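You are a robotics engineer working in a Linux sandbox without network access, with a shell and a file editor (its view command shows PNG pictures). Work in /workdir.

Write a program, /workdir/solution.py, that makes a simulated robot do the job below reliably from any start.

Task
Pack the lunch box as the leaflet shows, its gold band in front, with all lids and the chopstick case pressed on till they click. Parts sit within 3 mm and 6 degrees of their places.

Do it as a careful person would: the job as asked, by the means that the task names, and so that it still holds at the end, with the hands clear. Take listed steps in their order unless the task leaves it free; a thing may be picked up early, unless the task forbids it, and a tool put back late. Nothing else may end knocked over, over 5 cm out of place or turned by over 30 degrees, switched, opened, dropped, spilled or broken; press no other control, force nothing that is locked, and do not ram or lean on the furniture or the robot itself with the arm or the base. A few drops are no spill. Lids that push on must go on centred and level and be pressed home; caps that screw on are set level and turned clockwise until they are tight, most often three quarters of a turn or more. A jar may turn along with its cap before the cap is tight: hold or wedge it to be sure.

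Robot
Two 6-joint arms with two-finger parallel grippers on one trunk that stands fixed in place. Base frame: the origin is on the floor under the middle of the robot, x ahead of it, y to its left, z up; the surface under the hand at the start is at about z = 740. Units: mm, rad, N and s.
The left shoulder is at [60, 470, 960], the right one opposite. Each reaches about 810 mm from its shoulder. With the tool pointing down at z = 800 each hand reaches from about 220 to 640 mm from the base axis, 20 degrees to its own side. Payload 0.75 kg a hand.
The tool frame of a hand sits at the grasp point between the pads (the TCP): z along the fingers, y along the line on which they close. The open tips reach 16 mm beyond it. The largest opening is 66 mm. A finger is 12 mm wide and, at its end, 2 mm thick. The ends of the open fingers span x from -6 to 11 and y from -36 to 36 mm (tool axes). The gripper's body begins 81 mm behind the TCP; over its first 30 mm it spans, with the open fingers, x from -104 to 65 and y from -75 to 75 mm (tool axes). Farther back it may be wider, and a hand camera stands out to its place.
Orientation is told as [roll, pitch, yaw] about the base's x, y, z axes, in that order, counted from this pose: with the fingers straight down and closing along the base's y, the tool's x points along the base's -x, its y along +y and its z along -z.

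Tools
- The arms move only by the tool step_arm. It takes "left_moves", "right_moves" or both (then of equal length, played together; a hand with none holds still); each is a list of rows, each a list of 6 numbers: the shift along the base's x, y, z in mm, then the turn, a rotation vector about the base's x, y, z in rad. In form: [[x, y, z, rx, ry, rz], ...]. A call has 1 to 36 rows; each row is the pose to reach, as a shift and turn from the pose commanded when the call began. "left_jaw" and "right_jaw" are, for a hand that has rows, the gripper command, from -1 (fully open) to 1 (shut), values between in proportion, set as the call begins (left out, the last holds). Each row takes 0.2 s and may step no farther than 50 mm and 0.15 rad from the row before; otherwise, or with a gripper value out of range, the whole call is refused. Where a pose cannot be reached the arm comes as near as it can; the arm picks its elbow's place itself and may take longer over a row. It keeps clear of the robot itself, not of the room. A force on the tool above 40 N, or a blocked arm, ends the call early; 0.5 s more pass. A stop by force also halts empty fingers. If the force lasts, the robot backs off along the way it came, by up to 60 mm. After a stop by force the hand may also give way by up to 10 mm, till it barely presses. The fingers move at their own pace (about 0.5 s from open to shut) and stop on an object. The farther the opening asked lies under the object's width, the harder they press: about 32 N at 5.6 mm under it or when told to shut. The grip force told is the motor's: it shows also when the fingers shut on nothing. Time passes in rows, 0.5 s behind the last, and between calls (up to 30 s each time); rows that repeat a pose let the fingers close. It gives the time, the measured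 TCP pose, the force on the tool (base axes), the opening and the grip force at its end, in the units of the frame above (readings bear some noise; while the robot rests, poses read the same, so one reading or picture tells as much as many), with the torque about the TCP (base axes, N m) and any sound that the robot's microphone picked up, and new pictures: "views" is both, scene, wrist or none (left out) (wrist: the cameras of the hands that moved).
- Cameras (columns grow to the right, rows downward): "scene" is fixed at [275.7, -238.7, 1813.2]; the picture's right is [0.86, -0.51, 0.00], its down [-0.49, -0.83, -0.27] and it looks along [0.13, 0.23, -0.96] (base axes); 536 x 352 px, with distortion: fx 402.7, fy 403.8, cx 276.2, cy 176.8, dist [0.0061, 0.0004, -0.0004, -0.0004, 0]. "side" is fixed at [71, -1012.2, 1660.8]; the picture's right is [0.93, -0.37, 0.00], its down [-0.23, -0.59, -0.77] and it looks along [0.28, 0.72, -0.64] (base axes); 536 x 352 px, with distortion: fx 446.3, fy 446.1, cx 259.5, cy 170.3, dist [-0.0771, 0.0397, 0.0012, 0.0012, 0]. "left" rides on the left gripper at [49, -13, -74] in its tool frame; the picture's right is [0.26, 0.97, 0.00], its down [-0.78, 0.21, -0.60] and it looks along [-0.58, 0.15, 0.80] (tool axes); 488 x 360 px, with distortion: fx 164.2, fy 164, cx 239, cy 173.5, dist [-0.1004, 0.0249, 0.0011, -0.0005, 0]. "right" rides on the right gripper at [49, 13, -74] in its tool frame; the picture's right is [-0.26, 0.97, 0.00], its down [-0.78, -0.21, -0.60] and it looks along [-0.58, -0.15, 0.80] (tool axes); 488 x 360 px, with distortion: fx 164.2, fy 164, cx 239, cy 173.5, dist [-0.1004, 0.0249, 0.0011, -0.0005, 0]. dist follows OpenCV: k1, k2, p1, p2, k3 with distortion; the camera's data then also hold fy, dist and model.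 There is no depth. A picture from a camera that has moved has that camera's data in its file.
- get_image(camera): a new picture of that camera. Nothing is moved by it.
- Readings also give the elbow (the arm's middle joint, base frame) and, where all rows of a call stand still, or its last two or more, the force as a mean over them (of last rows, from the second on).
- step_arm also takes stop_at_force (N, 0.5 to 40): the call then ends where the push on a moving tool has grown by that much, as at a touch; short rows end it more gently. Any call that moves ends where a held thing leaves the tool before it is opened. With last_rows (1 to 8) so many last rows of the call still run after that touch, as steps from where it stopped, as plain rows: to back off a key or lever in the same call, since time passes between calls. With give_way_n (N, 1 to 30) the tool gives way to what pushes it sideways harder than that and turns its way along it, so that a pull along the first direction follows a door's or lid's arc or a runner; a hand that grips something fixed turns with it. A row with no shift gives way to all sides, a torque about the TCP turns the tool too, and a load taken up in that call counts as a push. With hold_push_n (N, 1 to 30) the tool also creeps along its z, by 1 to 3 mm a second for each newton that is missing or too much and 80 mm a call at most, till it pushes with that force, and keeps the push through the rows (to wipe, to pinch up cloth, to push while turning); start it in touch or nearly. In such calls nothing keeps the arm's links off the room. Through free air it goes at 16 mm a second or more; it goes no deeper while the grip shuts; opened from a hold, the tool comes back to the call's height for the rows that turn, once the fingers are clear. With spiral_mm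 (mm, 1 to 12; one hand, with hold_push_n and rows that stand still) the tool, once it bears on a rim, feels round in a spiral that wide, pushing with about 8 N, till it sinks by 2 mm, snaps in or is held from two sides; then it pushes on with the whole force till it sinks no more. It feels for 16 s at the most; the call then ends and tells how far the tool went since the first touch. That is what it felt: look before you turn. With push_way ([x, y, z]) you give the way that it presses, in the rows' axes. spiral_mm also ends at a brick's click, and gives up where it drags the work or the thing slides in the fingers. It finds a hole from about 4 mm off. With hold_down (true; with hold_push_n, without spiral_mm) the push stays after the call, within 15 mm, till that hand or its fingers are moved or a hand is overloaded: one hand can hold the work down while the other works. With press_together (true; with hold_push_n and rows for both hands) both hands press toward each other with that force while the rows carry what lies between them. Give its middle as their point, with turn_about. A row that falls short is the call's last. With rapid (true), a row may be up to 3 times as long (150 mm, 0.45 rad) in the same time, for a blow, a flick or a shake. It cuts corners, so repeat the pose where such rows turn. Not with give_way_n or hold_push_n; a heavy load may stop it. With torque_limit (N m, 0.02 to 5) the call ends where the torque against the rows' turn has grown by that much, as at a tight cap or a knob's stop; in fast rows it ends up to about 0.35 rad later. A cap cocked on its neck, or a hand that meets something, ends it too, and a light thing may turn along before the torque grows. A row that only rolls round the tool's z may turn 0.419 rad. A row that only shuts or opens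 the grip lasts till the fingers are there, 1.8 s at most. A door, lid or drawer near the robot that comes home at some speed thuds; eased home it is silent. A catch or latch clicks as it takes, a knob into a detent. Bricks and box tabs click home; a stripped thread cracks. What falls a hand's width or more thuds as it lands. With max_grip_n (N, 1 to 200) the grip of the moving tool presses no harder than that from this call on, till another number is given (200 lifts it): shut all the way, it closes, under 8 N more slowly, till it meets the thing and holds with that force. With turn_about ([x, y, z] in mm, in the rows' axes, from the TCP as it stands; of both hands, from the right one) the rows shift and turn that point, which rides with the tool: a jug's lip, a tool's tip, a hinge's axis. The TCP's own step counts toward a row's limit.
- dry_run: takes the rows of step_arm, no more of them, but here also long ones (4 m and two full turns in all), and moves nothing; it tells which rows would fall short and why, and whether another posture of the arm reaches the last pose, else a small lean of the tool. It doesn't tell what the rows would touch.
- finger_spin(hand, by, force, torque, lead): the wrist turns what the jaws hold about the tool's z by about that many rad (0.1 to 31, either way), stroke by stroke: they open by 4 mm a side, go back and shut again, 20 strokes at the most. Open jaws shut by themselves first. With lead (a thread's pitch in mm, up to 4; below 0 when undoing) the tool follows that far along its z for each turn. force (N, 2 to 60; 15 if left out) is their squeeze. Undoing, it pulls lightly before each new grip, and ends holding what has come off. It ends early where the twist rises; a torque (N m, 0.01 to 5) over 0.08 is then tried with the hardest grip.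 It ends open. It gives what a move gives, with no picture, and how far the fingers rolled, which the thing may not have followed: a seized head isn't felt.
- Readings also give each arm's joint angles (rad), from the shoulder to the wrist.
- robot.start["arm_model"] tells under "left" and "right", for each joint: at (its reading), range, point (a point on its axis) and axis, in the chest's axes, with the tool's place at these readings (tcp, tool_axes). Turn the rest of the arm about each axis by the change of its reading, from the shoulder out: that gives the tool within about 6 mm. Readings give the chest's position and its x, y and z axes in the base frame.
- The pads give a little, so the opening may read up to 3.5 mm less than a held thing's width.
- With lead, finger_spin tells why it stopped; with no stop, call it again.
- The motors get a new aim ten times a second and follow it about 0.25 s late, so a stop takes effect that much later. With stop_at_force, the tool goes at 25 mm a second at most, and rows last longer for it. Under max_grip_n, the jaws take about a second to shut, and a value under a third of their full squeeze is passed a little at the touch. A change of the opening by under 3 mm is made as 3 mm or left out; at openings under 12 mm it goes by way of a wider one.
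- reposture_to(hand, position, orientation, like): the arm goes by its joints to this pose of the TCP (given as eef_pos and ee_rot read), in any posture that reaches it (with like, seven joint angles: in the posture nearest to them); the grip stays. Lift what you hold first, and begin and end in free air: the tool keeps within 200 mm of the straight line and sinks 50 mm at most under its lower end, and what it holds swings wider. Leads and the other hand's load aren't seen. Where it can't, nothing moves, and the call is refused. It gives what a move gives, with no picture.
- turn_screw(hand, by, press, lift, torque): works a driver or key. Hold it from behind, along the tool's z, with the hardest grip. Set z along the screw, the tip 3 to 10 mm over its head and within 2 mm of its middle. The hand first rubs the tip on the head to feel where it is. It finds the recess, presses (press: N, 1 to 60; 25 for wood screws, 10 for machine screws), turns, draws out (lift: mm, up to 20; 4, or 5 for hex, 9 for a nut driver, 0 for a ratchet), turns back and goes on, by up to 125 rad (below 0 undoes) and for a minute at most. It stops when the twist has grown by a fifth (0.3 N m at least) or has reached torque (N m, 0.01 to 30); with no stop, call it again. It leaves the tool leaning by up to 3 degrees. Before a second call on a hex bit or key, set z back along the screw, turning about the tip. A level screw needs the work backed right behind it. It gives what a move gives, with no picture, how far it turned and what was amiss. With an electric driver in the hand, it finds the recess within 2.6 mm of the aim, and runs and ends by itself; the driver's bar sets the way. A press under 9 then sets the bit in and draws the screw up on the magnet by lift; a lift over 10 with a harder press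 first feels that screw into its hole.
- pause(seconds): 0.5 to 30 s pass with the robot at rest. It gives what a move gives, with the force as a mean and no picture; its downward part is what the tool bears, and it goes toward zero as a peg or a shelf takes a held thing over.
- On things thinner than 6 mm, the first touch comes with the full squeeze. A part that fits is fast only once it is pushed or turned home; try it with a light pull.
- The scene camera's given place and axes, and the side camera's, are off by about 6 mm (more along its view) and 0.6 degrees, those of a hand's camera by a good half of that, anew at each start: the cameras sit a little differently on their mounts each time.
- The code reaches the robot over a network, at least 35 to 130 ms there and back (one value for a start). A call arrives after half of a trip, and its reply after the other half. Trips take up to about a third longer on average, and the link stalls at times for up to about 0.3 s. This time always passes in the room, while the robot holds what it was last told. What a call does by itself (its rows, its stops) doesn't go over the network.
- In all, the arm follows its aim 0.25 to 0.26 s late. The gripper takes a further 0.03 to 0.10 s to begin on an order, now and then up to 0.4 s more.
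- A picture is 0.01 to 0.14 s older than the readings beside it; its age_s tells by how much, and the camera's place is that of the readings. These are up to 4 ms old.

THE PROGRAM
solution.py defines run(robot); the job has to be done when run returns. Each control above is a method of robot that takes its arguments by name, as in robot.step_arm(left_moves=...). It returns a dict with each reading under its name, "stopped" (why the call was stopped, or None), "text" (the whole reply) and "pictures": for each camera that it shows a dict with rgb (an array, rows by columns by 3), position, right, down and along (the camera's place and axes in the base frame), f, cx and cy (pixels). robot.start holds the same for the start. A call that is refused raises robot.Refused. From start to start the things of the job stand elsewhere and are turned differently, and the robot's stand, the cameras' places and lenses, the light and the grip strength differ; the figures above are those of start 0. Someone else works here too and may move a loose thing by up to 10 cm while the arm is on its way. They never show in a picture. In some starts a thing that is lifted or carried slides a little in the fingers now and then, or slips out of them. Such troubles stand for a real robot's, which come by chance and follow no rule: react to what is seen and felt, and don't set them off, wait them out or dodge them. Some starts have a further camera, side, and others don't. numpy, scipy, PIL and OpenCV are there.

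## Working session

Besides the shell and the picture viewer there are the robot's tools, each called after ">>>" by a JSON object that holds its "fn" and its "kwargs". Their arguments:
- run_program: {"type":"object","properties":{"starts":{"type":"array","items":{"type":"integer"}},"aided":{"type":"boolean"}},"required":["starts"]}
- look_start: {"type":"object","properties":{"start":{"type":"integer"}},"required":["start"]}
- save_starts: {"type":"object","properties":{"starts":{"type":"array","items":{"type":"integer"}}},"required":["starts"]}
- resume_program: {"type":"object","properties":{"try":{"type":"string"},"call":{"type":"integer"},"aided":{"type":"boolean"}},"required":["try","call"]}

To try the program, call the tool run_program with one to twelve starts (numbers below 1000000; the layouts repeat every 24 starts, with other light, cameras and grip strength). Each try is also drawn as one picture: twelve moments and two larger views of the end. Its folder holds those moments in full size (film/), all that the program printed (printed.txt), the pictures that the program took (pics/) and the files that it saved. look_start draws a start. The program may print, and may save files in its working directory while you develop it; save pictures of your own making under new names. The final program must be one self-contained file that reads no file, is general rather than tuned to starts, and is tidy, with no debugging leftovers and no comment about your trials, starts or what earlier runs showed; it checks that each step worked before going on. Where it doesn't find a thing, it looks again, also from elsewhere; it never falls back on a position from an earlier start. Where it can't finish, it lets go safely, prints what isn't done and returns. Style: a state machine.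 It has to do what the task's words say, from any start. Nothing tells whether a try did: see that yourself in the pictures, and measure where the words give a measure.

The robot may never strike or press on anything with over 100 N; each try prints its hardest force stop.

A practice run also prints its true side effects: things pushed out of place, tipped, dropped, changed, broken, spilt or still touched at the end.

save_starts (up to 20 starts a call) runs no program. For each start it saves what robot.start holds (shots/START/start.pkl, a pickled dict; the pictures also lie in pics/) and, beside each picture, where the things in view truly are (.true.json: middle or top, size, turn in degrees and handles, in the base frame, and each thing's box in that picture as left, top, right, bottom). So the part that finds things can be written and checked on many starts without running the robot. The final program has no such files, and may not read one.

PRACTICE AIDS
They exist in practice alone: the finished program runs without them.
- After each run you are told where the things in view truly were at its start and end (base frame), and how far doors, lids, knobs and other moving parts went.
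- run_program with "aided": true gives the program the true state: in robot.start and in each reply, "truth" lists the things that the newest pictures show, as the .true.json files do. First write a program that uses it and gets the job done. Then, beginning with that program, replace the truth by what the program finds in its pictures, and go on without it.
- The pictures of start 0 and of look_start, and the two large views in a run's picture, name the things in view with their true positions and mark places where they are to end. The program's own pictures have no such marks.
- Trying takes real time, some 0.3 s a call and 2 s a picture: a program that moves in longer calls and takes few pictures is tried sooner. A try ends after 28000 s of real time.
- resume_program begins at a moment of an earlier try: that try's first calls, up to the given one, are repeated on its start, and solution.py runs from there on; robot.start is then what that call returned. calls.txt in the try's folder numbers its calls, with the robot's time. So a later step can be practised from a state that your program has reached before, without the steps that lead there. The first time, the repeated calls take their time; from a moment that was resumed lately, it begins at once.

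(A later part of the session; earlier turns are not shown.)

```bash
cd /workdir; cat src/e_parts.py src/f_scene.py
```

```text
# ---------------------------------------------------------------- the parts, and how they look

def ramp(values, start, end):
    return np.clip((values - start) / (end - start), 0, 1).astype(np.float32)


def is_red(view):
    return ramp(view.hues()[0], 0.45, 0.7)


def is_green(view):
    warm, cool = view.hues()
    return ramp(warm, -0.2, -0.4) * ramp(cool, -0.3, -0.5)


def is_yellow(view):
    warm, cool = view.hues()
    return ramp(cool, -0.45, -0.65) * ramp(warm, 0.55, 0.4) * ramp(warm, -0.2, -0.05)


def is_brown(view):
    return ramp(view.hues()[0], 0.35, 0.55) * ramp(view.colours()[0], 1.0, 0.75)


def is_kimchi(view):
    return ramp(view.hues()[0], 0.22, 0.42) * ramp(view.colours()[0], 0.55, 0.85)


def is_white(view):
    return ramp(view.colours().min(0), 0.7, 1.05)


def is_black(view):
    return ramp(view.colours().max(0), 0.62, 0.42)


def redness(view):
    red, green, _ = view.colours()
    return red - 1.2 * green


def greenness(view):
    red, green, blue = view.colours()
    return 2 * green - red - blue


def yellowness(view):
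    red, green, blue = view.colours()
    return (red + green) / 2 - blue


def brownness(view):
    red, _, blue = view.colours()
    return red - 1.3 * blue


def whiteness(view):
    return view.colours().min(0)


def rim_light(view):
    grey = whiteness(view)
    return 2 * cv2.morphologyEx(grey, cv2.MORPH_TOPHAT, cv2.getStructuringElement(cv2.MORPH_ELLIPSE, (5, 5)))


@dataclass(eq=False)
class Kind:
    """A sort of part.  Its frame lies in the middle of its underside, x along its length."""
    name: str
    size: tuple
    colour: callable            # view -> 1 where the picture has its colour, else 0
    patch: tuple                # length, width and height of the level patch that has this colour
    edges: callable             # view -> image that falls across its outline
    corners: np.ndarray         # of the convex body whose silhouette is that outline
    roughness: float            # pixels by which its true outline strays
    pinch: tuple                # width and height at which the pads hold it
    squeeze: float              # N
    proud: float = 0.0          # how far it stands above its seat before it clicks
    crown: tuple = None         # a food's top as a flat cone: x, y and height of its peak, and its slope

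    @property
    def round(self):
        return self.size[0] == self.size[1]

    @property
    def edible(self):
        return self in (CROQUETTE, CHICKEN, RICE)

    @property
    def slots(self):
        return self in (LONG_DIVIDER, SHORT_DIVIDER)

    @property
    def snaps(self):
        return self in (CUP_LID, BOX_LID, CASE)

    def outline(self, eye):
        outline = hull_outline(self.corners, eye)
        if self is BOX_LID:
            return outline[(abs(outline[:, 0, 1]) > 11) | (outline[:, 0, 2] < 20)]
        return outline[outline[:, 0, 2] > 9.9] if self is CUP_LID else outline


LONG_DIVIDER = Kind("long divider", (218, 4, 46), is_red, (218, 14, 32),
                    redness, block((218, 4, 46), 10), 0.4, (4, 35), 200)
SHORT_DIVIDER = Kind("short divider", (163, 4, 46), is_red, (163, 14, 32),
                     redness, block((163, 4, 46), 10), 0.4, (4, 35), 200)
CROQUETTE = Kind("croquette", (44, 44, 26), is_yellow, (44, 44, 14),
                 yellowness, lathe((16, 1), (21.1, 6), (22.7, 13), (21.1, 20), (16, 25)), 0.8, (42, 13.5), 3.5,
                 crown=(0, 0, 27.5, 0.1))
CHICKEN = Kind("chicken bite", (41, 41, 32), is_brown, (41, 41, 16),
               brownness, lathe((15.5, 1), (20, 7), (22, 16), (20, 25), (15.5, 31)), 1.5, (39, 15.5), 3.5,
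               crown=(4, -1.5, 34.4, 0.3))
RICE = Kind("rice roll", (44, 44, 23), is_white, (42, 42, 23),
            whiteness, lathe((20.7, 23)), 0.4, (43, 18), 3, crown=(0, 0, 23, 0))
CUP = Kind("kimchi cup", (41, 41, 28), is_kimchi, (31, 31, 22),
           rim_light, lathe((19.9, 28)), 0.5, (40, 21), 5)
CUP_LID = Kind("cup lid", (47, 47, 10), is_green, (47, 47, 7),
               greenness, lathe((23.4, 0), (23.4, 10)), 0.4, (47, 7), 7, 1.5)
BOX_LID = Kind("box lid", (236, 181, 35), is_black, (70, 28, 24),
               View.darkness, block((70, 28, 35), 12), 0.4, (28, 22), 200, 2.0)
CASE = Kind("chopstick case", (190, 18, 18), is_yellow, (190, 18, 12),
            yellowness, rounded(block((182, 10, 14))[1::2], 4.0), 0.4, (18, 14), 200, 0.5)
CASE_SEAT = 28.0                # height of the clip's floor over the lid's underside


@dataclass(eq=False)
class Part:
    kind: Kind
    place: tuple                # where the leaflet has it, in the frame of its base
    base: object = None         # the part that it is pressed onto, if that is not the box
    pose: tuple = None          # where it was last seen
    skins: tuple = ()           # the pattern on a food's top, as first and as last seen
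    astray: np.ndarray = None   # the point near which it may have fallen since
    clicked: bool = False
    packed: bool = False
    flaw: str = None            # what was still amiss when it was left as it is
    tries: int = 0
    rescues: int = 0            # how often it was to be picked up as it lay
    overlooked: int = 0         # how often a look has missed it, though it was there


def leaflet():
    """The parts in the order of the leaflet's steps."""
    floor, back, front, inner, outer = 4.0, 42.25, -42.25, 30.5, 81.5
    places = [(LONG_DIVIDER, 0, 0, floor, 0), (SHORT_DIVIDER, 0, 0, floor, np.pi / 2),
              (CROQUETTE, -inner, back, floor, 0), (CROQUETTE, -outer, back, floor, 0),
              (CHICKEN, outer, back, floor, 0), (CHICKEN, inner, back, floor, 0),
              (RICE, -inner, front, floor, 0), (RICE, -outer, front, floor, 0),
              (CUP, inner, front, floor, 0), (CUP, outer, front, floor, 0)]
    parts = [Part(kind, flat_pose(*place)) for kind, *place in places]
    parts += [Part(CUP_LID, flat_pose(0, 0, 22.0), cup) for cup in parts[-2:]] + [Part(BOX_LID, flat_pose(0, 0, 46.0))]
    return parts + [Part(CASE, flat_pose(0, 0, CASE_SEAT), parts[-1])]


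def fit_edges(kind, views, pose, spread, reaches, neighbours, pivot=(0, 0, 0)):
    """Fit a part's outline where these neighbours do not blur it."""
    sense = "peaks" if kind is CUP else "falls"
    sights = [Sight(view, kind.edges(view), kind.outline, view.hidden.copy(), sense) for view in views]
    for sight, other in itertools.product(sights, neighbours):
        sight.view.hide(apply(other.pose, other.kind.corners), sight.hidden, margin=1)
    reaches = [max(reach, 3 * kind.roughness) for reach in reaches]
    return fit_outline(sights, pose, spread, reaches, 0.06, kind.roughness, pivot)


def fit_part(kind, views, pose, spread, reaches=(8, 4, 2.5), neighbours=()):
    """Fit a part that stands; spread is how far the pose may be off across, in height, in tilt and in yaw.

    A divider may always lean in its slot, and the outline of a round part tells neither tilt nor yaw.
    """
    across, height, tilt, yaw = spread
    turns = [1e-3, 1e-3, 1e-4] if kind.round else [max(tilt, 0.05 * kind.slots), tilt, yaw]
    return fit_edges(kind, views, pose, [across, across, height] + turns, reaches, neighbours)


def fit_held(kind, view, pose, pads, neighbours):
    """Fit a part that is held at this point of it.  One with flat sides can only slide and pivot between the pads."""
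    fits, whole = [], replace(kind, corners=block(kind.size) * [1, 0.82, 1]) if kind.slots else kind
    for slide, pivot, reaches in ((1.5, 0.04, (12, 7, 4, 2.5)), (5.0, 0.2, (24, 16, 10, 6, 4, 2.5))):
        spread = [3.0, 3.0, slide, 1e-3, 1e-3, 1e-4] if kind.round else [slide, 0.3, slide, 0.003, pivot, 0.002]
        fits.append(fit_edges(whole, [view], pose, spread, reaches, neighbours, pads))
    say('  fits', [(round(f.support, 2), f.count) for f in fits]) #dbg
    return fits[1] if fits[1].support > fits[0].support + 0.12 and not kind.edible else fits[0]


def upright(kind, pose, height):
    """The level pose, with its underside at this height, that has a part's grip where a leaning pose has it."""
    return flat_pose(*apply(pose, kind.pinch[1] * UP)[:2], height, yaw_of(pose))


def skin_of(kind, view, pose, half=11.9):
    """The fine pattern on a food's top, in a square of the food's frame."""
    x, y, height, slope = kind.crown
    points = grid_points((-half, -half), (half + 0.1, half + 0.1), 0.7, height)
    points[..., 2] -= slope * np.hypot(points[..., 0] - x, points[..., 1] - y)
    pixels = view.project(apply(pose, points)).astype(np.float32)
    patch = np.log(cv2.remap(view.rgb, pixels[..., 0], pixels[..., 1], cv2.INTER_CUBIC).clip(0) + 25)
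    return cv2.GaussianBlur(patch, (0, 0), 1.0) - cv2.GaussianBlur(patch, (0, 0), 3.5)


def fit_skin(kind, skin, view, pose, held, across=7.0):
    """How well a food's skin is seen, from 0 to 1, and where the food then lies, at most across from a pose.

    A held food may hang lower, and is squeezed between the pads.
    """
    closing = pose[1].T @ view.tool[1][:, 1]
    squeeze = 1 - view.width / kind.size[0] if held else 0.0
    spread = np.array([1.5, 2.0] if held else [0.2, 0.1])

    def seen(step, half=11.9):
        squash = np.eye(3) - (squeeze + step[4] / 20) * np.outer(closing, closing)
        return skin_of(kind, view, compose(pose, (np.r_[step[:2], step[3]], squash @ rot_z(step[2] / 20))), half)

    def misses(step):
        pattern = seen(step)
        return np.r_[14 * (pattern / length(pattern) - skin / length(skin)).ravel(), step[3:] / spread]
    trials = []
    for yaw in np.radians(np.arange(-180, 180, 5)):
        match = cv2.matchTemplate(seen(np.array([0, 0, 20 * yaw, 0, 0]), 11.9 + across), skin, cv2.TM_CCOEFF_NORMED)
        spot = 0.7 * np.array(np.unravel_index(match.argmax(), match.shape)) - across
        trials.append((match.max() + 0.1 * (abs(yaw) < 0.3), np.r_[rot_z(yaw)[:2, :2] @ spot, 20 * yaw, 0, 0]))
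    step = max(trials, key=lambda trial: trial[0])[1]
    for _ in range(10):
        slope = np.array([(misses(step + 0.25 * e) - misses(step - 0.25 * e)) / 0.5 for e in np.eye(5)]).T
        step = step - np.linalg.lstsq(slope, misses(step), rcond=None)[0].clip(-1, 1)
    match = 1 - length(misses(step)[:-2] / 14) ** 2 / 2
    say('  skin', kind.name, step * [1, 1, 2.86, 1, 1], round(match, 2)) #dbg
    return match, compose(pose, flat_pose(step[0], step[1], step[3], step[2] / 20))


def fit_skins(part, view, pose, held=False):
    """Where a food lies by the first of its skins that the view shows, if it is near enough to show any."""
    fits = (fit_skin(part.kind, skin, view, pose, held) for skin in part.skins if length(view.camera[0] - pose[0]) < 220)
    return next((seen for match, seen in fits if match > (0.45 if swivel(seen, pose) < 0.3 else 0.58)), None)
# ---------------------------------------------------------------- what stands where

TRAY, HOLDER = (215.0, 165.0, 11.0), (226.0, 85.0, 14.0)
RIBS, CLIP = (13.0, 13.0, 44.0), (70.0, 28.0, 35.0)
LID_TOP = 11.0


def beyond(points, pose, size, is_round=False):
    """How far points lie outside the footprint of a block or cylinder."""
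    local = abs((points - pose[0]) @ pose[1])[..., :2]
    return np.linalg.norm(local, axis=-1) - size[0] / 2 if is_round else (local - np.array(size[:2]) / 2).max(-1)


def footprint(pose, size):
    return apply(pose, polyline(*rectangle(size), spacing=8.0, trim=0.0)[:, 0])


def rectangle(size, height=0.0):
    """The edges of a level rectangle, and their ways out."""
    corners = np.array([[1, 1, 0], [-1, 1, 0], [-1, -1, 0], [1, -1, 0]]) * [size[0] / 2, size[1] / 2, 0] + height * UP
    return list(zip(corners, np.roll(corners, -1, 0))), [[0, 1, 0], [-1, 0, 0], [0, -1, 0], [1, 0, 0]]


def banded(box, views):
    """The box's pose, turned end for end if need be so that the gold band is on its -y wall."""
    points = np.array([[x, -BOX[1] / 2, z] for x in range(-40, 41, 10) for z in range(14, 45, 5)], float)

    def gold(pose):
        facing = [view for view in views if apply(inverse(pose), view.camera[0])[1] < -BOX[1] / 2 - 60]
        values = [sample(yellowness(view), view.project(apply(pose, points))).mean() for view in facing
                  if view.shows(view.project(apply(pose, points))).mean() > 0.7]
        return np.median(values) if values else 0.03
    return max(box, compose(box, flat_pose(0, 0, 0, np.pi)), key=gold)


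def table_edge(views):
    """The x of the table's front edge before the robot."""
    points = grid_points((150.0, -300.0), (420.0, 200.0), 3.0, TABLE)
    values, shown = mosaic(views, lambda view: ramp(view.colours()[2], 0.4, 0.75), points)
    profile = np.array([np.percentile(row[seen], 65) if seen.sum() > 10 else 0.0 for row, seen in zip(values, shown)])
    return points[(profile[4:] - profile[:-4]).argmax() + 2, 0, 0]


class Scene:
    """The box, the parts and the things that they lie on."""

    def __init__(self, box, views):
        self.box = banded(box, views)
        self.edge = table_edge(views)
        self.parts = leaflet()
        self.lid = self.of(BOX_LID)[0]
        self.tray = self.holder = None

    def of(self, *kinds):
        return [part for part in self.parts if part.kind in kinds]

    def place_of(self, part):
        """Where a part is to go: on its base as that stands, or with its base once they are joined."""
        if part.base is None:
            return compose(self.box, part.place)
        return compose(self.place_of(part.base) if part.clicked and part.kind is CUP_LID else part.base.pose, part.place)

    def put(self, part, pose):
        """Note a part's new pose; what it is clicked onto comes along."""
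        if part.clicked and part is self.lid:
            self.move_box(aligned(compose(pose, inverse(part.place)), self.box))
        part.pose = pose
        if part.clicked and part.kind is CUP_LID:
            part.base.pose = compose(pose, inverse(part.place))

    def is_in_box(self, part):
        return part.kind not in (BOX_LID, CASE) and beyond(part.pose[0], self.box, BOX) < 0

    def twins(self, part, pose):
        """The parts of the same small kind that stand near this pose, and could blur a part's outline there."""
        return [other for other in self.of(part.kind) if other is not part and other.pose is not None
                and distance(other.pose, pose) < 120]

    def move_box(self, box):
        for part in self.parts:
            if part.pose is not None and part.pose[0][2] > TABLE + 2 and beyond(part.pose[0], self.box, BOX) < 0:
                part.pose = compose(box, compose(inverse(self.box), part.pose))
        self.box = box

    def slide_tray(self, way):
        """Note that the tray and its foods have gone this far along it, toward the end with the croquettes."""
        shift = -way * self.tray[1][:, 0]
        self.tray = self.tray[0] + shift, self.tray[1]
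        for part in self.of(CROQUETTE, CHICKEN, RICE):
            part.pose = part.pose[0] + shift, part.pose[1]

    def ground(self, part, point):
        """The height at which a part rests here."""
        kind, lid = part.kind, self.lid.pose
        if part.clicked and part is self.lid:
            return lid[0][2]
        if kind.snaps and (part.base is None or part.base.packed):
            seat = compose(part.base.pose if part.base else self.box, part.place)[0]
            if length((point - seat)[:2]) < 14:
                return seat[2] + kind.proud * (not part.clicked)
        if kind is not BOX_LID and lid is not None and beyond(point, lid, BOX_LID.size) < 0:
            return lid[0][2] + LID_TOP
        if beyond(point, self.box, BOX) < 0:
            return TABLE + (WALL if kind.round or kind.slots else BOX[2])
        if self.tray is None:
            return TABLE + 4.0 * (kind.slots or kind.edible)
        return TABLE + 4.0 * (beyond(point, self.tray, TRAY) < 0 or beyond(point, self.holder, HOLDER) < 0)

    def locate(self, part, views, low=WORK_LOW, high=WORK_HIGH):
        """Where the views most clearly show a part of this one's kind that is none of the others, if anywhere."""
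        kind, best = part.kind, (0.0, None)
        others = [other for other in self.parts if other is not part and other.pose is not None
                  and other.kind is not BOX_LID and other is not part.base
                  and not (other.packed and kind in (BOX_LID, CASE))]
        known = [(other.pose[0], kind.patch[0] / 2 + 2) for other in others if other.kind is kind]
        height = kind.patch[2] + (TABLE + 4 if part.pose is None else self.ground(part, part.pose[0]))
        for contrast, pose in search(views, kind.colour, kind.patch[:2], height, low, high, kind.round, known):
            pose = np.r_[pose[0][:2], self.ground(part, pose[0])], pose[1]
            if contrast < 0.35 or contrast + 0.9 < best[0] or kind is BOX_LID and pose[0][0] < self.edge + 30:
                continue
            if any(beyond(pose[0], other.pose, other.kind.size, other.kind.round) < 8 for other in others):
                continue
            nearest = sorted((view for view in views if view.shows(view.project(apply(pose, kind.corners))).mean() > 0.6),
                             key=lambda view: length((view.camera[0] - pose[0]) * [1, 1, 0.5]))[:7]
            fits = [fit_part(kind, [view], pose, (8.0, 0.3, 1e-3, 0.1), (10, 6, 4, 2.5), self.twins(part, pose))
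                    for view in nearest]
            say('cand', kind.name, round(contrast, 2), pose[0], [(round(fit.support, 2), fit.count) for fit in fits]) #dbg
            clear = [upright(kind, fit.pose, pose[0][2]) for fit in fits
                     if fit.support > (0.52 if kind is CUP else 0.65) and fit.count >= 15]
            worth = contrast + np.mean(sorted(fit.support for fit in fits)[-3:]) if len(clear) > len(fits) / 4 else 0.0
            if worth > best[0]:
                best = worth, nudged(pose, np.median([difference(fit, pose) for fit in clear], 0))
        return best[1]

    def find_all(self, views):
        """Find the parts not yet found; tells whether all now are."""
        for part in self.parts:
            if part.pose is None:
                part.pose = self.locate(part, views)
        if any(part.pose is None for part in self.parts):
            return False
        self.place_supports()
        return True

    def place_supports(self):
        """The tray and the holder, from what stands in them.  The foods lie square to their tray."""
        long, short = (part.pose for part in self.of(LONG_DIVIDER, SHORT_DIVIDER))
        self.holder = flat_pose(*(long[0] + short[0])[:2] / 2, TABLE, yaw_of(long))
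        foods = self.of(CROQUETTE, CHICKEN, RICE)
        centres = np.array([part.pose[0] for part in foods])
        along = centres[4:].mean(0) - centres[:2].mean(0)
        self.tray = flat_pose(*centres.mean(0)[:2], TABLE, np.arctan2(along[1], along[0]))
        for part in foods:
            part.pose = part.pose[0], self.tray[1]

    def solids(self, without=(), walls=True):
        """(pose, size, round) of all that a hand could run into."""
        solids = [(self.tray, TRAY, False), (self.holder, HOLDER, False)]
        for axis, side in itertools.product((0, 1), (1, -1)) if walls else ():
            size, middle = BOX.copy(), np.zeros(3)
            size[axis], middle[axis] = WALL, side * (BOX[axis] - WALL) / 2
            solids.append((compose(self.box, flat_pose(*middle)), size, False))
            solids.append((compose(self.box, flat_pose(*middle * (1 - 4 / BOX))), RIBS, False))
        for part in self.parts:
            if part is self.lid and part not in without:
                solids += [(part.pose, BOX_LID.size[:2] + (LID_TOP,), False), (part.pose, CLIP, False)]
            elif part not in without:
                solids.append((part.pose, part.kind.size, part.kind.round))
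        return solids

    def top(self, without=()):
        return max(pose[0][2] + size[2] for pose, size, _ in self.solids(without))


def clearance(points, solids):
    """The least distance from these points to the table and to the solids that stand on it."""
    least = points[:, 2].min() - TABLE
    for pose, size, is_round in solids:
        low = points[points[:, 2] < pose[0][2] + size[2] + least]
        if len(low):
            least = min(least, np.maximum(beyond(low, pose, size, is_round), low[:, 2] - pose[0][2] - size[2]).min())
    return least
```

```bash
cd /workdir; sed -n 278,300p src/i_job.py; grep -n "^def \|^class \|^    def " src/c_view.py src/d_box.py; grep -n "def travel" -A42 src/*.py | cut -d- -f3- | head -90; cat harness.py; cat tmp/dev_solution.py tmp/rs.sh tmp/ed.py
```

```text
                return
        raise Failed(f"the {part.kind.name} is not found again")

    # ---- states: getting ready

    def survey(self):
        """Calibrate the arms, and find all the parts."""
        for self.arm in self.arms:
            self.arm.restart()
            travel(self.arm, rest_pose(self.arm))
        box, views = calibrate_arms(self.arms)
        extra['cal'] = [(a.offset, a.mount, a.base) for a in self.arms]; extra['box'] = box #dbg
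        scene = None
        for height, roll, back in ((340.0, 0.0, 30.0), (280.0, 1.0, 110.0), (240.0, -1.0, -30.0)):
            views += [self.look_over(arm, np.r_[spot, TABLE], height, roll, back)
                      for arm in self.arms for spot in SURVEY[arm.side]]
            scene = scene or Scene(box, views)
            if scene.find_all(views):
                self.scene = scene
                return self.level_tray
        raise Failed("not all parts are found")

    def level_tray(self):
src/c_view.py:10:def camera_pose(picture):
src/c_view.py:15:def sample(image, pixels):
src/c_view.py:19:class View:
src/c_view.py:22:    def __init__(self, picture, arm):
src/c_view.py:31:    def update(self):
src/c_view.py:39:    def hide(self, corners, mask, margin=3):
src/c_view.py:48:    def project(self, points):
src/c_view.py:51:    def pixels(self, local):
src/c_view.py:60:    def shows(self, pixels, hidden=None):
src/c_view.py:65:    def darkness(self):
src/c_view.py:68:    def colours(self):
src/c_view.py:77:    def hues(self):
src/c_view.py:83:def polyline(corners, outward, spacing=5.0, trim=2.0):
src/c_view.py:94:def block_outline(low, high, eye, feet=True, spacing=5.0):
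src/c_view.py:109:def hull_outline(corners, eye, spacing=2.5):
src/c_view.py:126:def lathe(*profile):
src/c_view.py:132:def block(size, foot=0.0):
src/c_view.py:137:def rounded(corners, radius):
src/c_view.py:144:class Fit:
src/c_view.py:152:class Sight:
src/c_view.py:160:    def find(self, pose, reach, least):
src/c_view.py:182:def fit_outline(sights, pose, spread, reaches=(8, 4, 2.5), least=0.08, roughness=0.4, pivot=(0, 0, 0)):
src/c_view.py:211:def finger_outline(width):
src/c_view.py:220:def fit_mount(views):
src/c_view.py:233:def grid_points(low, high, cell, height):
src/c_view.py:239:def mosaic(views, feature, points, steepest=0.95):
src/c_view.py:252:def search(views, feature, size, height, low, high, round_shape=False, known=(), hollow=False):
src/d_box.py:11:def box_outline(eye):
src/d_box.py:23:def blackness(view):
src/d_box.py:28:def search_box(view, low=WORK_LOW + [100, 150], high=WORK_HIGH):
src/d_box.py:37:def fit_box(view, pose, spread, reaches=(8, 4, 2.5)):
src/d_box.py:48:def aimed(arm, eye, target, yaw):
src/d_box.py:57:def view_pose(arm, target, height, back=0.0, aside=0.0, roll=0.0):
src/d_box.py:70:def calibrate(arms, mounts, sightings, box):
src/d_box.py:83:    def install(x):
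src/d_box.py:90:    def misses(x):
src/d_box.py:99:def rest_pose(arm):
src/d_box.py:103:def travel(arm, pose, height=900.0, pace=40.0):
src/d_box.py:114:def find_box(arms):
src/d_box.py:126:def aligned(pose, like):
src/d_box.py:131:def tint_of(views):
src/d_box.py:139:def calibrate_arms(arms):
src/d_box.py:156:def solve_calibration(arms, views, box):
src/d_box.py:103:def travel(arm, pose, height=900.0, pace=40.0):
    """Go to a pose with the tool at least at this height on the way, round what is out of reach."""
    here = arm.pose
    start, end = (raised(p, max(height - p[0][2], 0.0)) for p in (here, pose))
    stops = [start, end]
    if min(arm.margin(arm.pose_at(q)) for q in arm.line(start, end, pace)) < 0:
        hub = np.array([330.0, 250.0 * arm.sign, max(height, 900.0)])
        stops[1:1] = [(hub, start[1]), (hub, end[1])]
    arm.move(*stops, pose, pace=pace)


def find_box(arms):
    """Where the box roughly is, by the cameras of hands that are not yet calibrated."""
    for y, x in itertools.product((0.0, -150.0, 150.0), (520.0, 400.0)):
        for arm in arms:
            travel(arm, view_pose(arm, np.array([x, y, TABLE]), 420.0, back=220.0))
            box = search_box(arm.look())
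            travel(arm, rest_pose(arm))
            if box is not None:
                return box
    raise Failed("the lunch box is not found")


def aligned(pose, like):
    """The box's pose, turned end for end if that makes it agree with another."""
    return compose(pose, flat_pose(0, 0, 0, np.pi)) if pose[1][:, 0] @ like[1][:, 0] < 0 else pose


def tint_of(views):
    """The camera's colour cast, from the bright and pale things that it shows."""
    rgb = np.concatenate([view.rgb[view.hidden == 0][::7] for view in views])
    grey = rgb.mean(1)
    chosen = (grey > 110) & (rgb.max(1) < 245) & (np.ptp(rgb, axis=1) < 0.3 * grey) & (rgb[:, 1] < rgb[:, ::2].mean(1) * 1.07)
    return np.median(rgb[chosen] / grey[chosen, None], 0)


def calibrate_arms(arms):
    """Look at the box from all round with each hand, and calibrate.  Gives the box's pose and the views."""
    box = find_box(arms)
    sightings = []
    for arm in arms:
        views = []
        for height, back, aside, roll in ((390, 60, 0, 0.0), (330, 40, 70, 0.9), (300, 0, 0, 1.7), (370, 0, -50, 2.5),
import pickle, traceback, numpy as np, builtins
np.set_printoptions(suppress=True,precision=1,linewidth=170)
class Proxy:
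    def __init__(s,robot):
        s._r=robot; s.start=robot.start; s.Refused=robot.Refused; s.log=[('start',None,robot.start)]; s.f=open('dbg.txt','w'); s.extra={}; s.t=0; s.base=0
    def __getattr__(s,n):
        f=getattr(s._r,n)
        def g(**k):
            r=f(**k); s.log.append((n,k,r)); s.t=r.get('time_s',s.t)
            if r.get('stopped'): s.say('STOPPED',r['stopped'])
            for key in r:
                if key not in s.start and not key.endswith('mean force') and 'allow a turn' not in key and key not in('stopped','text','pictures','taken','truth') and 'stopped in' not in key: s.say('KEY',key,r[key])
            for l in r.get('text','').split('\n'):
                if 'click' in l or 'thud' in l or 'slip' in l: s.say('TEXT',l)
            return r
        return g
    def say(s,*a): print(f'[{len(s.log)-1+s.base} {s.t:.0f}s]',*a,file=s.f,flush=True)
class Pk(pickle.Pickler):
    def persistent_id(s,o):
        import core
        if isinstance(o,Proxy): return ('robot',)
        if isinstance(o,core.Kind): return ('kind',o.name)
        if isinstance(o,dict) and 'text' in o and 'pictures' in o: return ('reply',{k:v for k,v in o.items() if k not in('pictures','truth')})
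def dumps(o):
    import io; f=io.BytesIO(); Pk(f).dump(o); return f.getvalue()
def loads(b,robot=None):
    import io,core
    class U(pickle.Unpickler):
        def persistent_load(s,p):
            if p[0]=='robot': return robot
            if p[0]=='reply': return p[1]
            return next(k for k in vars(core).values() if isinstance(k,core.Kind) and k.name==p[1])
    return U(io.BytesIO(b)).load()
def job_at(run,call,robot=None):
    S=pickle.load(open(f'/workdir/runs/{run}/extra.pkl','rb'))['states']; name,b=[(n,b) for c,n,b in S if c<=call][-1]
    job=loads(b,robot); job.resume=getattr(job,name); return job
def resumed(run,call,fn=None):
    def go(robot):
        import core
        job=job_at(run,call,robot); robot.base=call
        for a in job.arms: a.read(robot.start)
        try: (fn or core.Job.run)(job)
        except core.Failed as e: print('Not done',e)
    return wrap(go)
def wrap(fn):
    def run(robot):
        p=Proxy(robot); builtins.say=p.say; builtins.extra=p.extra
        builtins.remember=lambda job,state: p.extra.setdefault('states',[]).append((len(p.log)-1+p.base,state.__name__,(job.__dict__.pop('resume',0),dumps(job))[1]))
        try: fn(p)
        except Exception: traceback.print_exc(file=p.f); print(traceback.format_exc()[-900:])
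        p.extra['base']=p.base; p.extra.pop('scene',None); pickle.dump(p.log,open('log.pkl','wb')); pickle.dump(p.extra,open('extra.pkl','wb')); p.f.close()
    return run
def truths(robot,name,reply=None):
    return [t for t in (reply or robot.start)['truth'] if t['name']==name]
TRUE={'croquette':'small croquette','rice roll':'rice roll slice','box lid':'lunch box lid'}
def dropping(p=1.0,kinds=None,skip=True):
    "practice only: open the hand once for each part somewhere on its way, to try the recovery"
    import core as C
    rng=np.random.default_rng(); done=set(); old=C.Job.carry
    def carry(self):
        part,plan,arm=self.part,self.plan,self.plan.arm
        key=self.scene.parts.index(part)
        if key in done or plan.base is part or not plan.final or (kinds and part.kind.name not in kinds): return old(self)
        done.add(key)
        if rng.random()>p: return old(self)
        hover=self.vantage(); share=rng.random()
        path=arm.line(arm.pose,hover,25); n=int(share*len(path))
        if min(arm.margin(arm.pose_at(q)) for q in path)<0: return old(self)
        if n: arm.follow(path[:n])
        at=arm.pose[0]
        try:
            rows=[q+arm.lag(q,arm.way) for q in (path[n:]+path[-1:]*3)[:3]]
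            arm.send(rows,**{arm.side+'_jaw':float(np.clip(1-(arm.width+6)/33,-1,1))})
        except C.Stopped: pass
        arm.restart(); arm.grip(C.OPEN); self.robot.pause(seconds=2)
        T=self.robot.get_image(camera='scene')['truth']+self.robot.get_image(camera=arm.side)['truth']
        T=[t for t in T if t['name']==TRUE.get(part.kind.name,part.kind.name)]
        others=[o for o in self.scene.of(part.kind) if o is not part]
        T=[t for t in T if not any(C.length(o.pose[0][:2]-t['centre'][:2])<12 for o in others)]
        t=T[0] if T else None
        say('DROP',part.kind.name,round(share,2),at,'box',round(float(C.beyond(at,self.scene.box,C.BOX))),'->',t and (t['centre'],t['yaw'],t['tilt'],round(float(C.beyond(np.array(t['centre']),self.scene.box,C.BOX)))))
        self.stops=0
        if skip and (t is None or t['tilt']>8):
            self.taken=False; part.packed=True; part.flaw='skipped'; part.pose=C.flat_pose(*(t['centre'][:2] if t else (700,700)),744)
            if part.kind is C.CUP:
                l=next(o for o in self.scene.parts if o.base is part); l.packed=True; l.flaw='skipped'
            return self.next_step
        raise C.Stopped('dropped')
    C.Job.carry=carry
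def truth_of(job,part,arm):
    import core as C
    T=job.robot.get_image(camera='scene')['truth']+job.robot.get_image(camera=arm.side)['truth']
    T=[t for t in T if t['name']==TRUE.get(part.kind.name,part.kind.name)]
    others=[o for o in job.scene.of(part.kind) if o is not part]
    if others and len({tuple(t['centre']) for t in T})>1:
        d=lambda t: C.length(C.apply(others[0].pose,others[0].kind.size[2]/2*C.UP)-t['centre'])
        return max(T,key=d)
    T=[t for t in T if not any(C.length(o.pose[0][:2]-t['centre'][:2])<12 for o in others)]
    return T[0] if T else None
def let_fall(job,rng,low=0.1):
    "practice only: carry the held part some way toward its place and open the hand"
    import core as C
    part,plan,arm=job.part,job.plan,job.plan.arm
    place=C.compose(job.scene.box,(part.base or part).place) if part.kind is C.CUP_LID and plan.final else job.goal
    hover=job.above((place[0]+job.goal[1]@plan.grip[0],job.goal[1]@plan.grip[1]),plan.grip,35.0); share=rng.uniform(low,1)
    path=arm.line(arm.pose,hover,25); n=int(share*len(path))
    if n: arm.follow(path[:n])
    try:
        rows=[q+arm.lag(q,arm.way) for q in (path[n:]+path[-1:]*3)[:3]]
        arm.send(rows,**{arm.side+'_jaw':float(np.clip(1-(arm.width+6)/33,-1,1))})
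    except C.Stopped: pass
    arm.restart(); arm.grip(C.OPEN); job.robot.pause(seconds=2)
    return share
def collect(which):
    def f(job):
        import core as C
        rng=np.random.default_rng(); extra['falls']=[]
        for i in which:
            part=job.part=job.scene.parts[i]; state=job.approach
            try:
                for _ in range(8):
                    if state.__name__=='carry': break
                    if state.__name__=='next_step': state=job.approach
                    state=state()
                else: continue
                arm=job.plan.arm; share=let_fall(job,rng); job.taken=False; at=arm.pose[0]
                t=truth_of(job,part,arm); say('DROP',part.kind.name,round(share,2),t)
                if t is None: continue
                c=np.array(t['centre']); a=job.nearest_first(c)[0]; job.use(a); calls=[]
                for h,back,aside in ((260,30,0),(170,0,0),(170,110,0),(170,30,110),(170,-70,0),(170,30,-110)):
                    k=1.5 if max(part.kind.size)>100 else 1
                    pose=C.view_pose(a,c,h*k,back*k,aside*k); up=job.above(pose,room=30.0)
                    C.travel(a,max(pose,up,key=lambda p:p[0][2])); a.look(); calls.append(len(job.robot.log)-1+job.robot.base)
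                extra['falls'].append(dict(i=i,truth=t,calls=calls,at=at,job=dumps(job)))
                part.pose=C.flat_pose(*(c-part.kind.size[2]/2*C.UP),np.radians(t['yaw']))
            except (C.Failed,C.Stopped) as e:
                say('SKIP',part.kind.name,e); job.taken=False
                for a in job.arms: a.restart(); a.grip(C.OPEN)
    return f
import sys; sys.path.insert(0,'/workdir')
import core, harness
run=harness.wrap(core.run)
#!/bin/sh
# rs.sh RUN CALL [python expr for f]
cat > /workdir/solution.py <<P
import sys; sys.path.insert(0,'/workdir')
import core, harness
run=harness.resumed('$1',$2${3:+,$3})
P
import os
os.chdir('/workdir/src')
def sub(f,*pairs):
    s=open(f).read()
    for a,b in pairs:
        assert s.count(a)==1,(f,a,s.count(a)); s=s.replace(a,b)
    open(f,'w').write(s)
def cut(f,a,b,new):
    s=open(f).read(); i=s.index(a); j=s.index(b,i) if b else len(s); open(f,'w').write(s[:i]+new+s[j:])
```

```bash
cd /workdir; cat tmp/tp.py; cat tmp/tf.py; cat tmp/fl.py; ls runs | tail -50; cat src/build.sh src/final.sh
```

```text
from fl import *
import time,os,builtins
builtins.extra={}
cache=pickle.load(open('poses.pkl','rb')) if os.path.exists('poses.pkl') else {}
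for F,job,part,V in cached(sys.argv[1:]):
    t=F['truth']; k=part.kind; c=np.array(t['centre'])
    if F['id'] not in cache:
        s=max(k.patch[:2])/2+45; cache[F['id']]=C.locate_fallen(job.scene,part,V,c[:2]-s,c[:2]+s); pickle.dump(cache,open('poses.pkl','wb'))
    w,p=cache[F['id']]
    if t['tilt']==0 and c[2]<765: continue
    t0=time.time(); part.rescues=1; sc=job.scene; log=[]; builtins.say=lambda *a:log.append(a[-1])
    pl=C.plan_rescue(job.arms,part,p,C.parking(sc,part)+[part.pose] if k.round else [sc.place_of(part)],sc.solids([part]))
    ang=lambda R:round(np.degrees(np.arccos(-R[2,2])))
    print(F['id'][4:],k.name[:5],t['tilt'],f'{w:.2f} t{180-ang(p[1])}',pl.arm and f"{pl.arm.side[0]} e{pl.effort:.0f} w{pl.width} take{ang(p[1]@pl.grip[1])} "+(f'over{log} put{ang(pl.onward.grip[1])}' if pl.onward else f'put{ang(pl.grip[1])}'),f'{time.time()-t0:.0f}s',flush=True)
from fl import *
import time,builtins
builtins.extra={}
rows=[]; tag=sys.argv[1]
for F,job,part,V in cached(sys.argv[2:]):
    t=F['truth']; c=np.array(t['centre'])+[-1,3,0]; t0=time.time(); k=part.kind
    w,p=C.locate_fallen(job.scene,part,V,F['at'][:2]-190,F['at'][:2]+190)
    e=C.apply(p,k.size[2]/2*C.UP)-c; til=round(np.degrees(np.arccos(p[1][2,2])))
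    ok=C.length(e)<(9 if k.round else 14) and (k is C.CASE or abs(til-t['tilt'])<(25 if k is C.CHICKEN else 12))
    print(F['id'][4:],k.name[:5],t['tilt'],f'{w:.2f} t{til}','' if ok else f"BAD {np.round(e).astype(int)} near {min(C.length(p[0]-c) for p in extra['spots']):.0f}",end=' ; ',flush=True)
    if not ok:
        big=max(k.size)>100; pts=lambda v:[(C.apply(p,C.hull_outline(C.BODIES[k],C.apply(C.inverse(p),v.camera[0]))[:,0]),(0,255,0))]
        r=np.hstack([crop(v,c,*((80,1) if big else (40,2)),pts(v)) for v in V]); cv2.putText(r,f"{F['id']} t{t['tilt']}",(2,14),0,.5,(255,255,0)); rows.append(r)
if rows: save(np.vstack(rows[:10]),tag)
from rep import *
def falls(run):
    L,X=log_of(run)
    for F in X['falls']:
        job=harness.loads(F['job']); yield F,job,[view_at(run,c,job) for c in F['calls']]
def crop(v,c,r=45,k=2,pts=()):
    im=draw(v,pts,k,mask=False); u=(v.project(np.array(c,float)[None])[0]*k).astype(int); R=r*k
    im=cv2.copyMakeBorder(im,R,R,R,R,cv2.BORDER_CONSTANT); u=np.clip(u,0,[488*k,360*k])
    return im[u[1]:u[1]+2*R,u[0]:u[0]+2*R].copy()
if __name__=='__main__':
    rows=[]; sel=[int(a) for a in sys.argv[2:]]
    for F,job,V in falls(sys.argv[1]):
        if sel and F['i'] not in sel: continue
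        r=np.hstack([crop(v,F['truth']['centre'],40,2) for v in V]); cv2.putText(r,f"{F['i']} t{F['truth']['tilt']}",(2,14),0,.5,(255,255,0)); rows.append(r)
    save(np.vstack(rows),'a')
def cached(names=None):
    import glob
    for f in sorted(glob.glob('/workdir/tmp/falls/*.pkl')):
        for n,(F,P) in enumerate(pickle.load(open(f,'rb'))):
            job=harness.loads(F['job']); part=job.scene.parts[F['i']]
            if names and not any(part.kind.name.startswith(x) for x in names) or F['truth']['centre'][2]<700: continue
            V=[]
            for r,pics in P:
                (h,p),=pics.items(); a=job.arms[h=='right']; a.read(r); V.append(C.View(p,a))
            F['id']=f[19:22]+'/'+f[28:-4]+'.'+str(n)
            yield F,job,part,V
030_start13
031_start13
031_start14
031_start15
031_start16
032_start14
032_start16
032_start19
032_start20
033_start19
033_start21
033_start22
033_start23
033_start24
034_start27
034_start32
034_start35
034_start38
034_start57
034_start82
035_start38
036_start100
036_start101
036_start102
036_start103
036_start104
036_start105
036_start106
036_start107
037_start108
037_start109
037_start110
037_start111
038_start105
039_start112
039_start113
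039_start114
039_start115
040_start116
040_start117
040_start118
040_start119
041_start200
041_start201
041_start202
041_start203
041_start204
041_start205
041_start206
041_start207
#!/bin/sh
cd /workdir/src; cat [a-z]_*.py > ../core.py
#!/bin/sh
cd /workdir/src; python - <<'P'
import glob,re
parts=[''.join(l for l in open(f) if not l.rstrip().endswith('#dbg')).strip('\n') for f in sorted(glob.glob('[a-z]_*.py'))]
open('/workdir/final.py','w').write('\n\n\n'.join(parts)+'\n')
P
python -c "import sys; sys.path.insert(0,'/workdir'); import final"; grep -n "say(\|extra\[\|remember" /workdir/final.py; wc /workdir/final.py
```

```bash
cd /workdir; sed -n 44,68p src/d_box.py; sed -n 99,102p src/d_box.py; sed -n 19,82p src/c_view.py; sed -n 140,210p src/c_view.py; cat tmp/sm.py; cat tmp/rep.py
```

```text
    hidden = np.maximum(view.hidden, cv2.erode(black, np.ones((7, 7))) > 0)
    return fit_outline([Sight(view, view.darkness(), box_outline, hidden)], pose, spread, reaches, roughness=0.3)


def aimed(arm, eye, target, yaw):
    """The tool pose that puts the camera at eye and has it gaze at target, the camera's side toward yaw."""
    tool = hand_turn(yaw)
    gaze, wanted = tool @ GAZE / length(GAZE), (target - eye) / length(target - eye)
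    axis = np.cross(gaze, wanted)
    tool = turn(axis / (length(axis) + 1e-9) * np.arccos(np.clip(gaze @ wanted, -1, 1))) @ tool
    return eye - tool @ arm.mount[0], tool


def view_pose(arm, target, height, back=0.0, aside=0.0, roll=0.0):
    """A pose for looking at target from this height over the table, shifted till it is in reach."""
    toward = np.r_[arm.shoulder[:2] - target[:2], 0.0]
    toward /= length(toward)
    shifts = itertools.product(np.arange(-150.0, 500.0, 10.0), (0.0, 20.0, -20.0, 40.0, -40.0, 80.0, -80.0))
    for along, across in sorted(shifts, key=lambda shift: np.hypot(shift[0], 2 * shift[1])):
        eye = np.r_[target[:2], TABLE + height] + (back + along) * toward + (aside + across) * np.cross(UP, toward)
        pose = aimed(arm, eye, target, np.arctan2(toward[1], toward[0]) + roll)
        if arm.margin(pose) > 10:
            return pose
    return rest_pose(arm)

def rest_pose(arm):
    return np.array([270.0, 400.0 * arm.sign, 1010.0]), hand_turn(np.pi)


class View:
    """A hand camera's picture with the arm's readings, so that it follows each new calibration."""

    def __init__(self, picture, arm):
        self.arm, self.q, self.width = arm, arm.q, arm.width
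        self.rgb = np.asarray(picture["rgb"], np.float32)
        self.focal = np.array([picture["f"], picture.get("fy", picture["f"])])
        self.centre = np.array([picture["cx"], picture["cy"]]) - 0.5
        self.distortion = np.array(picture.get("dist", np.zeros(5)), float)
        self.features = {}
        self.update()

    def update(self):
        self.tool = self.arm.pose_at(self.q)
        self.camera = compose(self.tool, self.arm.mount)
        self.hidden = np.zeros(self.rgb.shape[:2], np.float32)
        for side, hull in itertools.product((1, -1), FINGER_HULLS):
            self.hide(apply(self.tool, (hull + [0, self.width / 2, 0]) * [1, side, 1]), self.hidden)
        self.hidden[-40:] = 1

    def hide(self, corners, mask, margin=3):
        """Mark in a mask the part of the picture that a convex body with these corners covers."""
        local = (corners - self.camera[0]) @ self.camera[1]
        hull = cv2.convexHull((local[:, :2] / np.maximum(local[:, 2:], 2.0)).astype(np.float32))[:, 0]
        rim = (hull[:, None] + np.linspace(0, 1, 40)[:, None] * (np.roll(hull, -1, 0) - hull)[:, None]).reshape(-1, 2)
        polygon = self.pixels(np.c_[rim, np.ones(len(rim))]).round().astype(np.int32)
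        cv2.fillPoly(mask, [polygon], 1.0)
        cv2.polylines(mask, [polygon], True, 1.0, 2 * margin)

    def project(self, points):
        return self.pixels((points - self.camera[0]) @ self.camera[1])

    def pixels(self, local):
        depth = np.maximum(local[..., 2], np.hypot(local[..., 0], local[..., 1]) / 2.6 + 1e-6)
        x, y = local[..., 0] / depth, local[..., 1] / depth
        k1, k2, p1, p2, k3 = self.distortion
        r2 = x * x + y * y
        gain = 1 + r2 * (k1 + r2 * (k2 + r2 * k3))
        return np.stack([x * gain + 2 * p1 * x * y + p2 * (r2 + 2 * x * x),
                         y * gain + p1 * (r2 + 2 * y * y) + 2 * p2 * x * y], -1) * self.focal + self.centre

    def shows(self, pixels, hidden=None):
        height, width = self.hidden.shape
        inside = (pixels > 1).all(-1) & (pixels[..., 0] < width - 2) & (pixels[..., 1] < height - 2)
        return inside & (sample(self.hidden if hidden is None else hidden, pixels) == 0)

    def darkness(self):
        return -cv2.GaussianBlur(self.rgb.mean(2), (0, 0), 0.6) / 120

    def colours(self):
        """Red, green and blue, with the table at about one in each."""
        if "colours" not in self.features:
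            rgb = cv2.GaussianBlur(self.rgb, (0, 0), 0.6) / self.arm.tint
            pale = (np.ptp(rgb, axis=2) < 0.15 * rgb.mean(2)) & (self.hidden == 0)
            level = np.clip(np.percentile(np.r_[rgb[pale].mean(1), 150.0], 80), 130.0, 220.0)
            self.features["colours"] = np.moveaxis(rgb / level, 2, 0).astype(np.float32)
        return self.features["colours"]

    def hues(self):
        """Logarithms of red over green and of blue over green."""
        red, green, blue = self.colours() + 0.025
        return np.log(red / green), np.log(blue / green)


    return (corners[:, None] + dome).reshape(-1, 3)


@dataclass
class Fit:
    pose: tuple
    information: np.ndarray     # about a step of the pose
    support: float              # share of the outline in view that lies on an edge
    count: int                  # points that do


@dataclass
class Sight:
    """Edges of a body to be looked for in a view."""
    view: View
    image: np.ndarray           # falls across them on the way out of the body
    outline: callable           # the eye's place -> their points, in the body's axes
    hidden: np.ndarray = None   # where not to look, if not just behind the fingers
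    sense: str = "falls"        # what the image does on them: "falls", "peaks", or "steps" either way

    def find(self, pose, reach, least):
        """For each point of the outline, the nearby place where the image shows such an edge most clearly."""
        view, outline = self.view, self.outline(apply(inverse(pose), self.view.camera[0]))
        points = apply(pose, outline[:, 0])
        pixels = view.project(points)
        along = view.project(points + 0.5 * outline[:, 1] @ pose[1].T) - pixels
        normals = along[:, ::-1] * [1, -1] / (np.linalg.norm(along, axis=1, keepdims=True) + 1e-9)
        out = view.project(points + 0.5 * outline[:, 2] @ pose[1].T) - pixels
        normals *= np.sign((out * normals).sum(1))[:, None]
        steps = np.arange(-reach - 1, reach + 1.01, 0.5)
        probes = pixels[:, None] + steps[:, None] * normals[:, None]
        profile, shown = sample(self.image, probes), view.shows(probes, self.hidden)
        fall = profile[:, :-2] - profile[:, 2:]
        fall = {"falls": fall, "peaks": profile[:, 1:-1], "steps": abs(fall)}[self.sense] * (shown[:, :-2] & shown[:, 2:])
        best = np.clip((fall * (1 - 0.4 * abs(steps[1:-1]) / reach)).argmax(1), 1, fall.shape[1] - 2)
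        before, peak, after = (fall[np.arange(len(best)), best + k] for k in (-1, 0, 1))
        shift = steps[1:-1][best] + np.clip(0.25 * (before - after) / np.minimum(before - 2 * peak + after, -1e-6), -.5, .5)
        found = (peak > least) & (before > 0) & (after > 0)
        targets = pixels + shift[:, None] * normals
        return view, outline[found, 0], normals[found], targets[found], int(shown[:, len(steps) // 2].sum())


def fit_outline(sights, pose, spread, reaches=(8, 4, 2.5), least=0.08, roughness=0.4, pivot=(0, 0, 0)):
    """Move a body's pose till its outline lies on the edges in these sights.

    spread is how far the given pose may be off at the pivot, along and about its own axes.  reaches are the
    widths searched, in pixels; roughness is how far true edges stray.
    """
    axes = np.kron(np.eye(2), pose[1])
    axes[3:, :3] = np.cross(pose[1], pivot)
    guess, prior = pose, axes / np.square(spread) @ axes.T
    information, errors, shown = np.zeros((6, 6)), np.zeros(0), 0
    for reach in reaches:
        edges = [sight.find(pose, reach, least) for sight in sights]
        shown = sum(edge[4] for edge in edges)

        def misses(trial):
            return np.concatenate([((view.project(apply(trial, points)) - targets) * normals).sum(1)
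                                   for view, points, normals, targets, _ in edges])
        errors = misses(pose)
        slope = np.array([(misses(nudged(pose, 1e-4 * e)) - errors) / 1e-4 for e in np.eye(6)]).T
        for width in np.geomspace(reach, max(roughness, reach / 6), 6):
            weights = 1 / (1 + (errors / (2 * width)) ** 2) ** 2 / (2 * max(roughness, width / 3)) ** 2
            information = slope.T @ (slope * weights[:, None])
            pull = slope.T @ (weights * errors) + prior @ difference(pose, guess)
            pose = nudged(pose, -np.linalg.solve(information + prior, pull))
            errors = misses(pose)
    count = int((abs(errors) < 2 * roughness).sum())
    return Fit(pose, information, count / max(shown, 1), count)


"summary of runs"
from rep import *
import re
P={'small croquette':[(-30.5,42.25),(-81.5,42.25)],'chicken bite':[(30.5,42.25),(81.5,42.25)],'rice roll slice':[(-30.5,-42.25),(-81.5,-42.25)],'kimchi cup':[(30.5,-42.25),(81.5,-42.25)],'cup lid':[(30.5,-42.25),(81.5,-42.25)]}
for run in sys.argv[1:]:
    print('==',run)
    for l in open(f'/workdir/runs/{run}/dbg.txt'):
        if re.search(r'STATE (try_again|search|recover|put_back|shift)|STOP|KEY (?!heard snap|stops so far)|TEXT|FAILED|Traceback|not clear',l) or ('PLACED' in l and not l.rstrip().endswith('None')): print(l.rstrip()[:150])
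    L,X=log_of(run); T={}
    r=L[-1][2]
    if 'truth' not in r: continue
    for e in L[-40:]:
        tt=e[2].get('truth',[])
        for n in {t['name'] for t in tt}:
            q=[t for t in tt if t['name']==n]
            if len(q)>=len(T.get(n,[])) or len(q)==2: T[n]=q
    b=T['lunch box'][0]; B=C.flat_pose(*b['centre'][:2],740,np.radians(b['yaw'])); o=[]
    for n,q in T.items():
        for t in q:
            if 'pizza' in n or 'tray' in n or n=='lunch box': continue
            p=C.apply(C.inverse(B),t['centre'])[:2]; d=min((p-g for g in np.array(P.get(n,[(0,0)]))),key=C.length)
            y=(t['yaw']-b['yaw']+45)%90-45
            o.append(f"{n.split()[-1 if 'small' in n else 0][:5]} {C.length(d):.1f}"+(f"/{y:.0f}" if 'cup' not in n else f"z{t['foot_top_z'][0]-740:.0f}")+(f" TILT{t['tilt']}" if t['tilt']>0 else ''))
    print(' | '.join(sorted(o)))
"replay helpers: Views from logs"
import sys; sys.path.insert(0,'/workdir')
import pickle, numpy as np, cv2
import core as C
from geo import save, grid, load
np.set_printoptions(suppress=True,precision=2,linewidth=170)
class Fake:
    def __init__(s,start): s.start=start
def arms_of(start): return {h:C.Arm(Fake(start),h) for h in ('left','right')}
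def views_of(run):
    L=pickle.load(open(f'/workdir/runs/{run}/log.pkl','rb')); A=arms_of(L[0][2]); V=[]
    try:
        X=pickle.load(open(f'/workdir/runs/{run}/extra.pkl','rb'))
        for a,c in zip(A.values(),X['cal']):
            a.offset,a.mount=c[:2]
            if len(c)>2: a.base=c[2]
        A['left'].X=X
    except (FileNotFoundError,KeyError): pass
    for i,e in enumerate(L):
        r=e[2]
        if 'left_eef_pos' in r:
            for a in A.values(): a.read(r)
        for c,p in (r.get('pictures') or {}).items():
            if c in A: v=C.View(p,A[c]); v.i=i; V.append(v)
    for a in A.values():
        W=[v for v in V if v.arm is a]
        a.tint=C.tint_of(W[:12])
    return L,A,V
def draw(v,pts=(),k=1,mask=True,gamma=.8):
    im=255*(v.rgb/255)**gamma
    if mask: im[v.hidden>0]=im[v.hidden>0]*.8+[0,0,50]
    im=cv2.resize(im.clip(0,255).astype(np.uint8),None,fx=k,fy=k,interpolation=cv2.INTER_CUBIC)
    for X,c in pts:
        for u in v.project(np.array(X).reshape(-1,3)): cv2.circle(im,tuple(int(round((x+.5)*k-.5)) for x in u),1 if k>1 else 0,c,-1)
    return im
import harness, builtins
builtins.say=lambda *a: None
_L={}
def log_of(run):
    if run not in _L: _L.clear(); _L[run]=pickle.load(open(f'/workdir/runs/{run}/log.pkl','rb')),pickle.load(open(f'/workdir/runs/{run}/extra.pkl','rb'))
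    return _L[run]
def view_at(run,call,job=None):
    L,X=log_of(run); b=X.get('base',0); job=job or harness.job_at(run,call); (h,p),=L[call-b][2]['pictures'].items()
    a=job.arms[h=='right']; a.read(L[call-b-1][2]); return C.View(p,a)
def truth_at(run,call):
    L,X=log_of(run); return L[call-X.get('base',0)][2]['truth']
```

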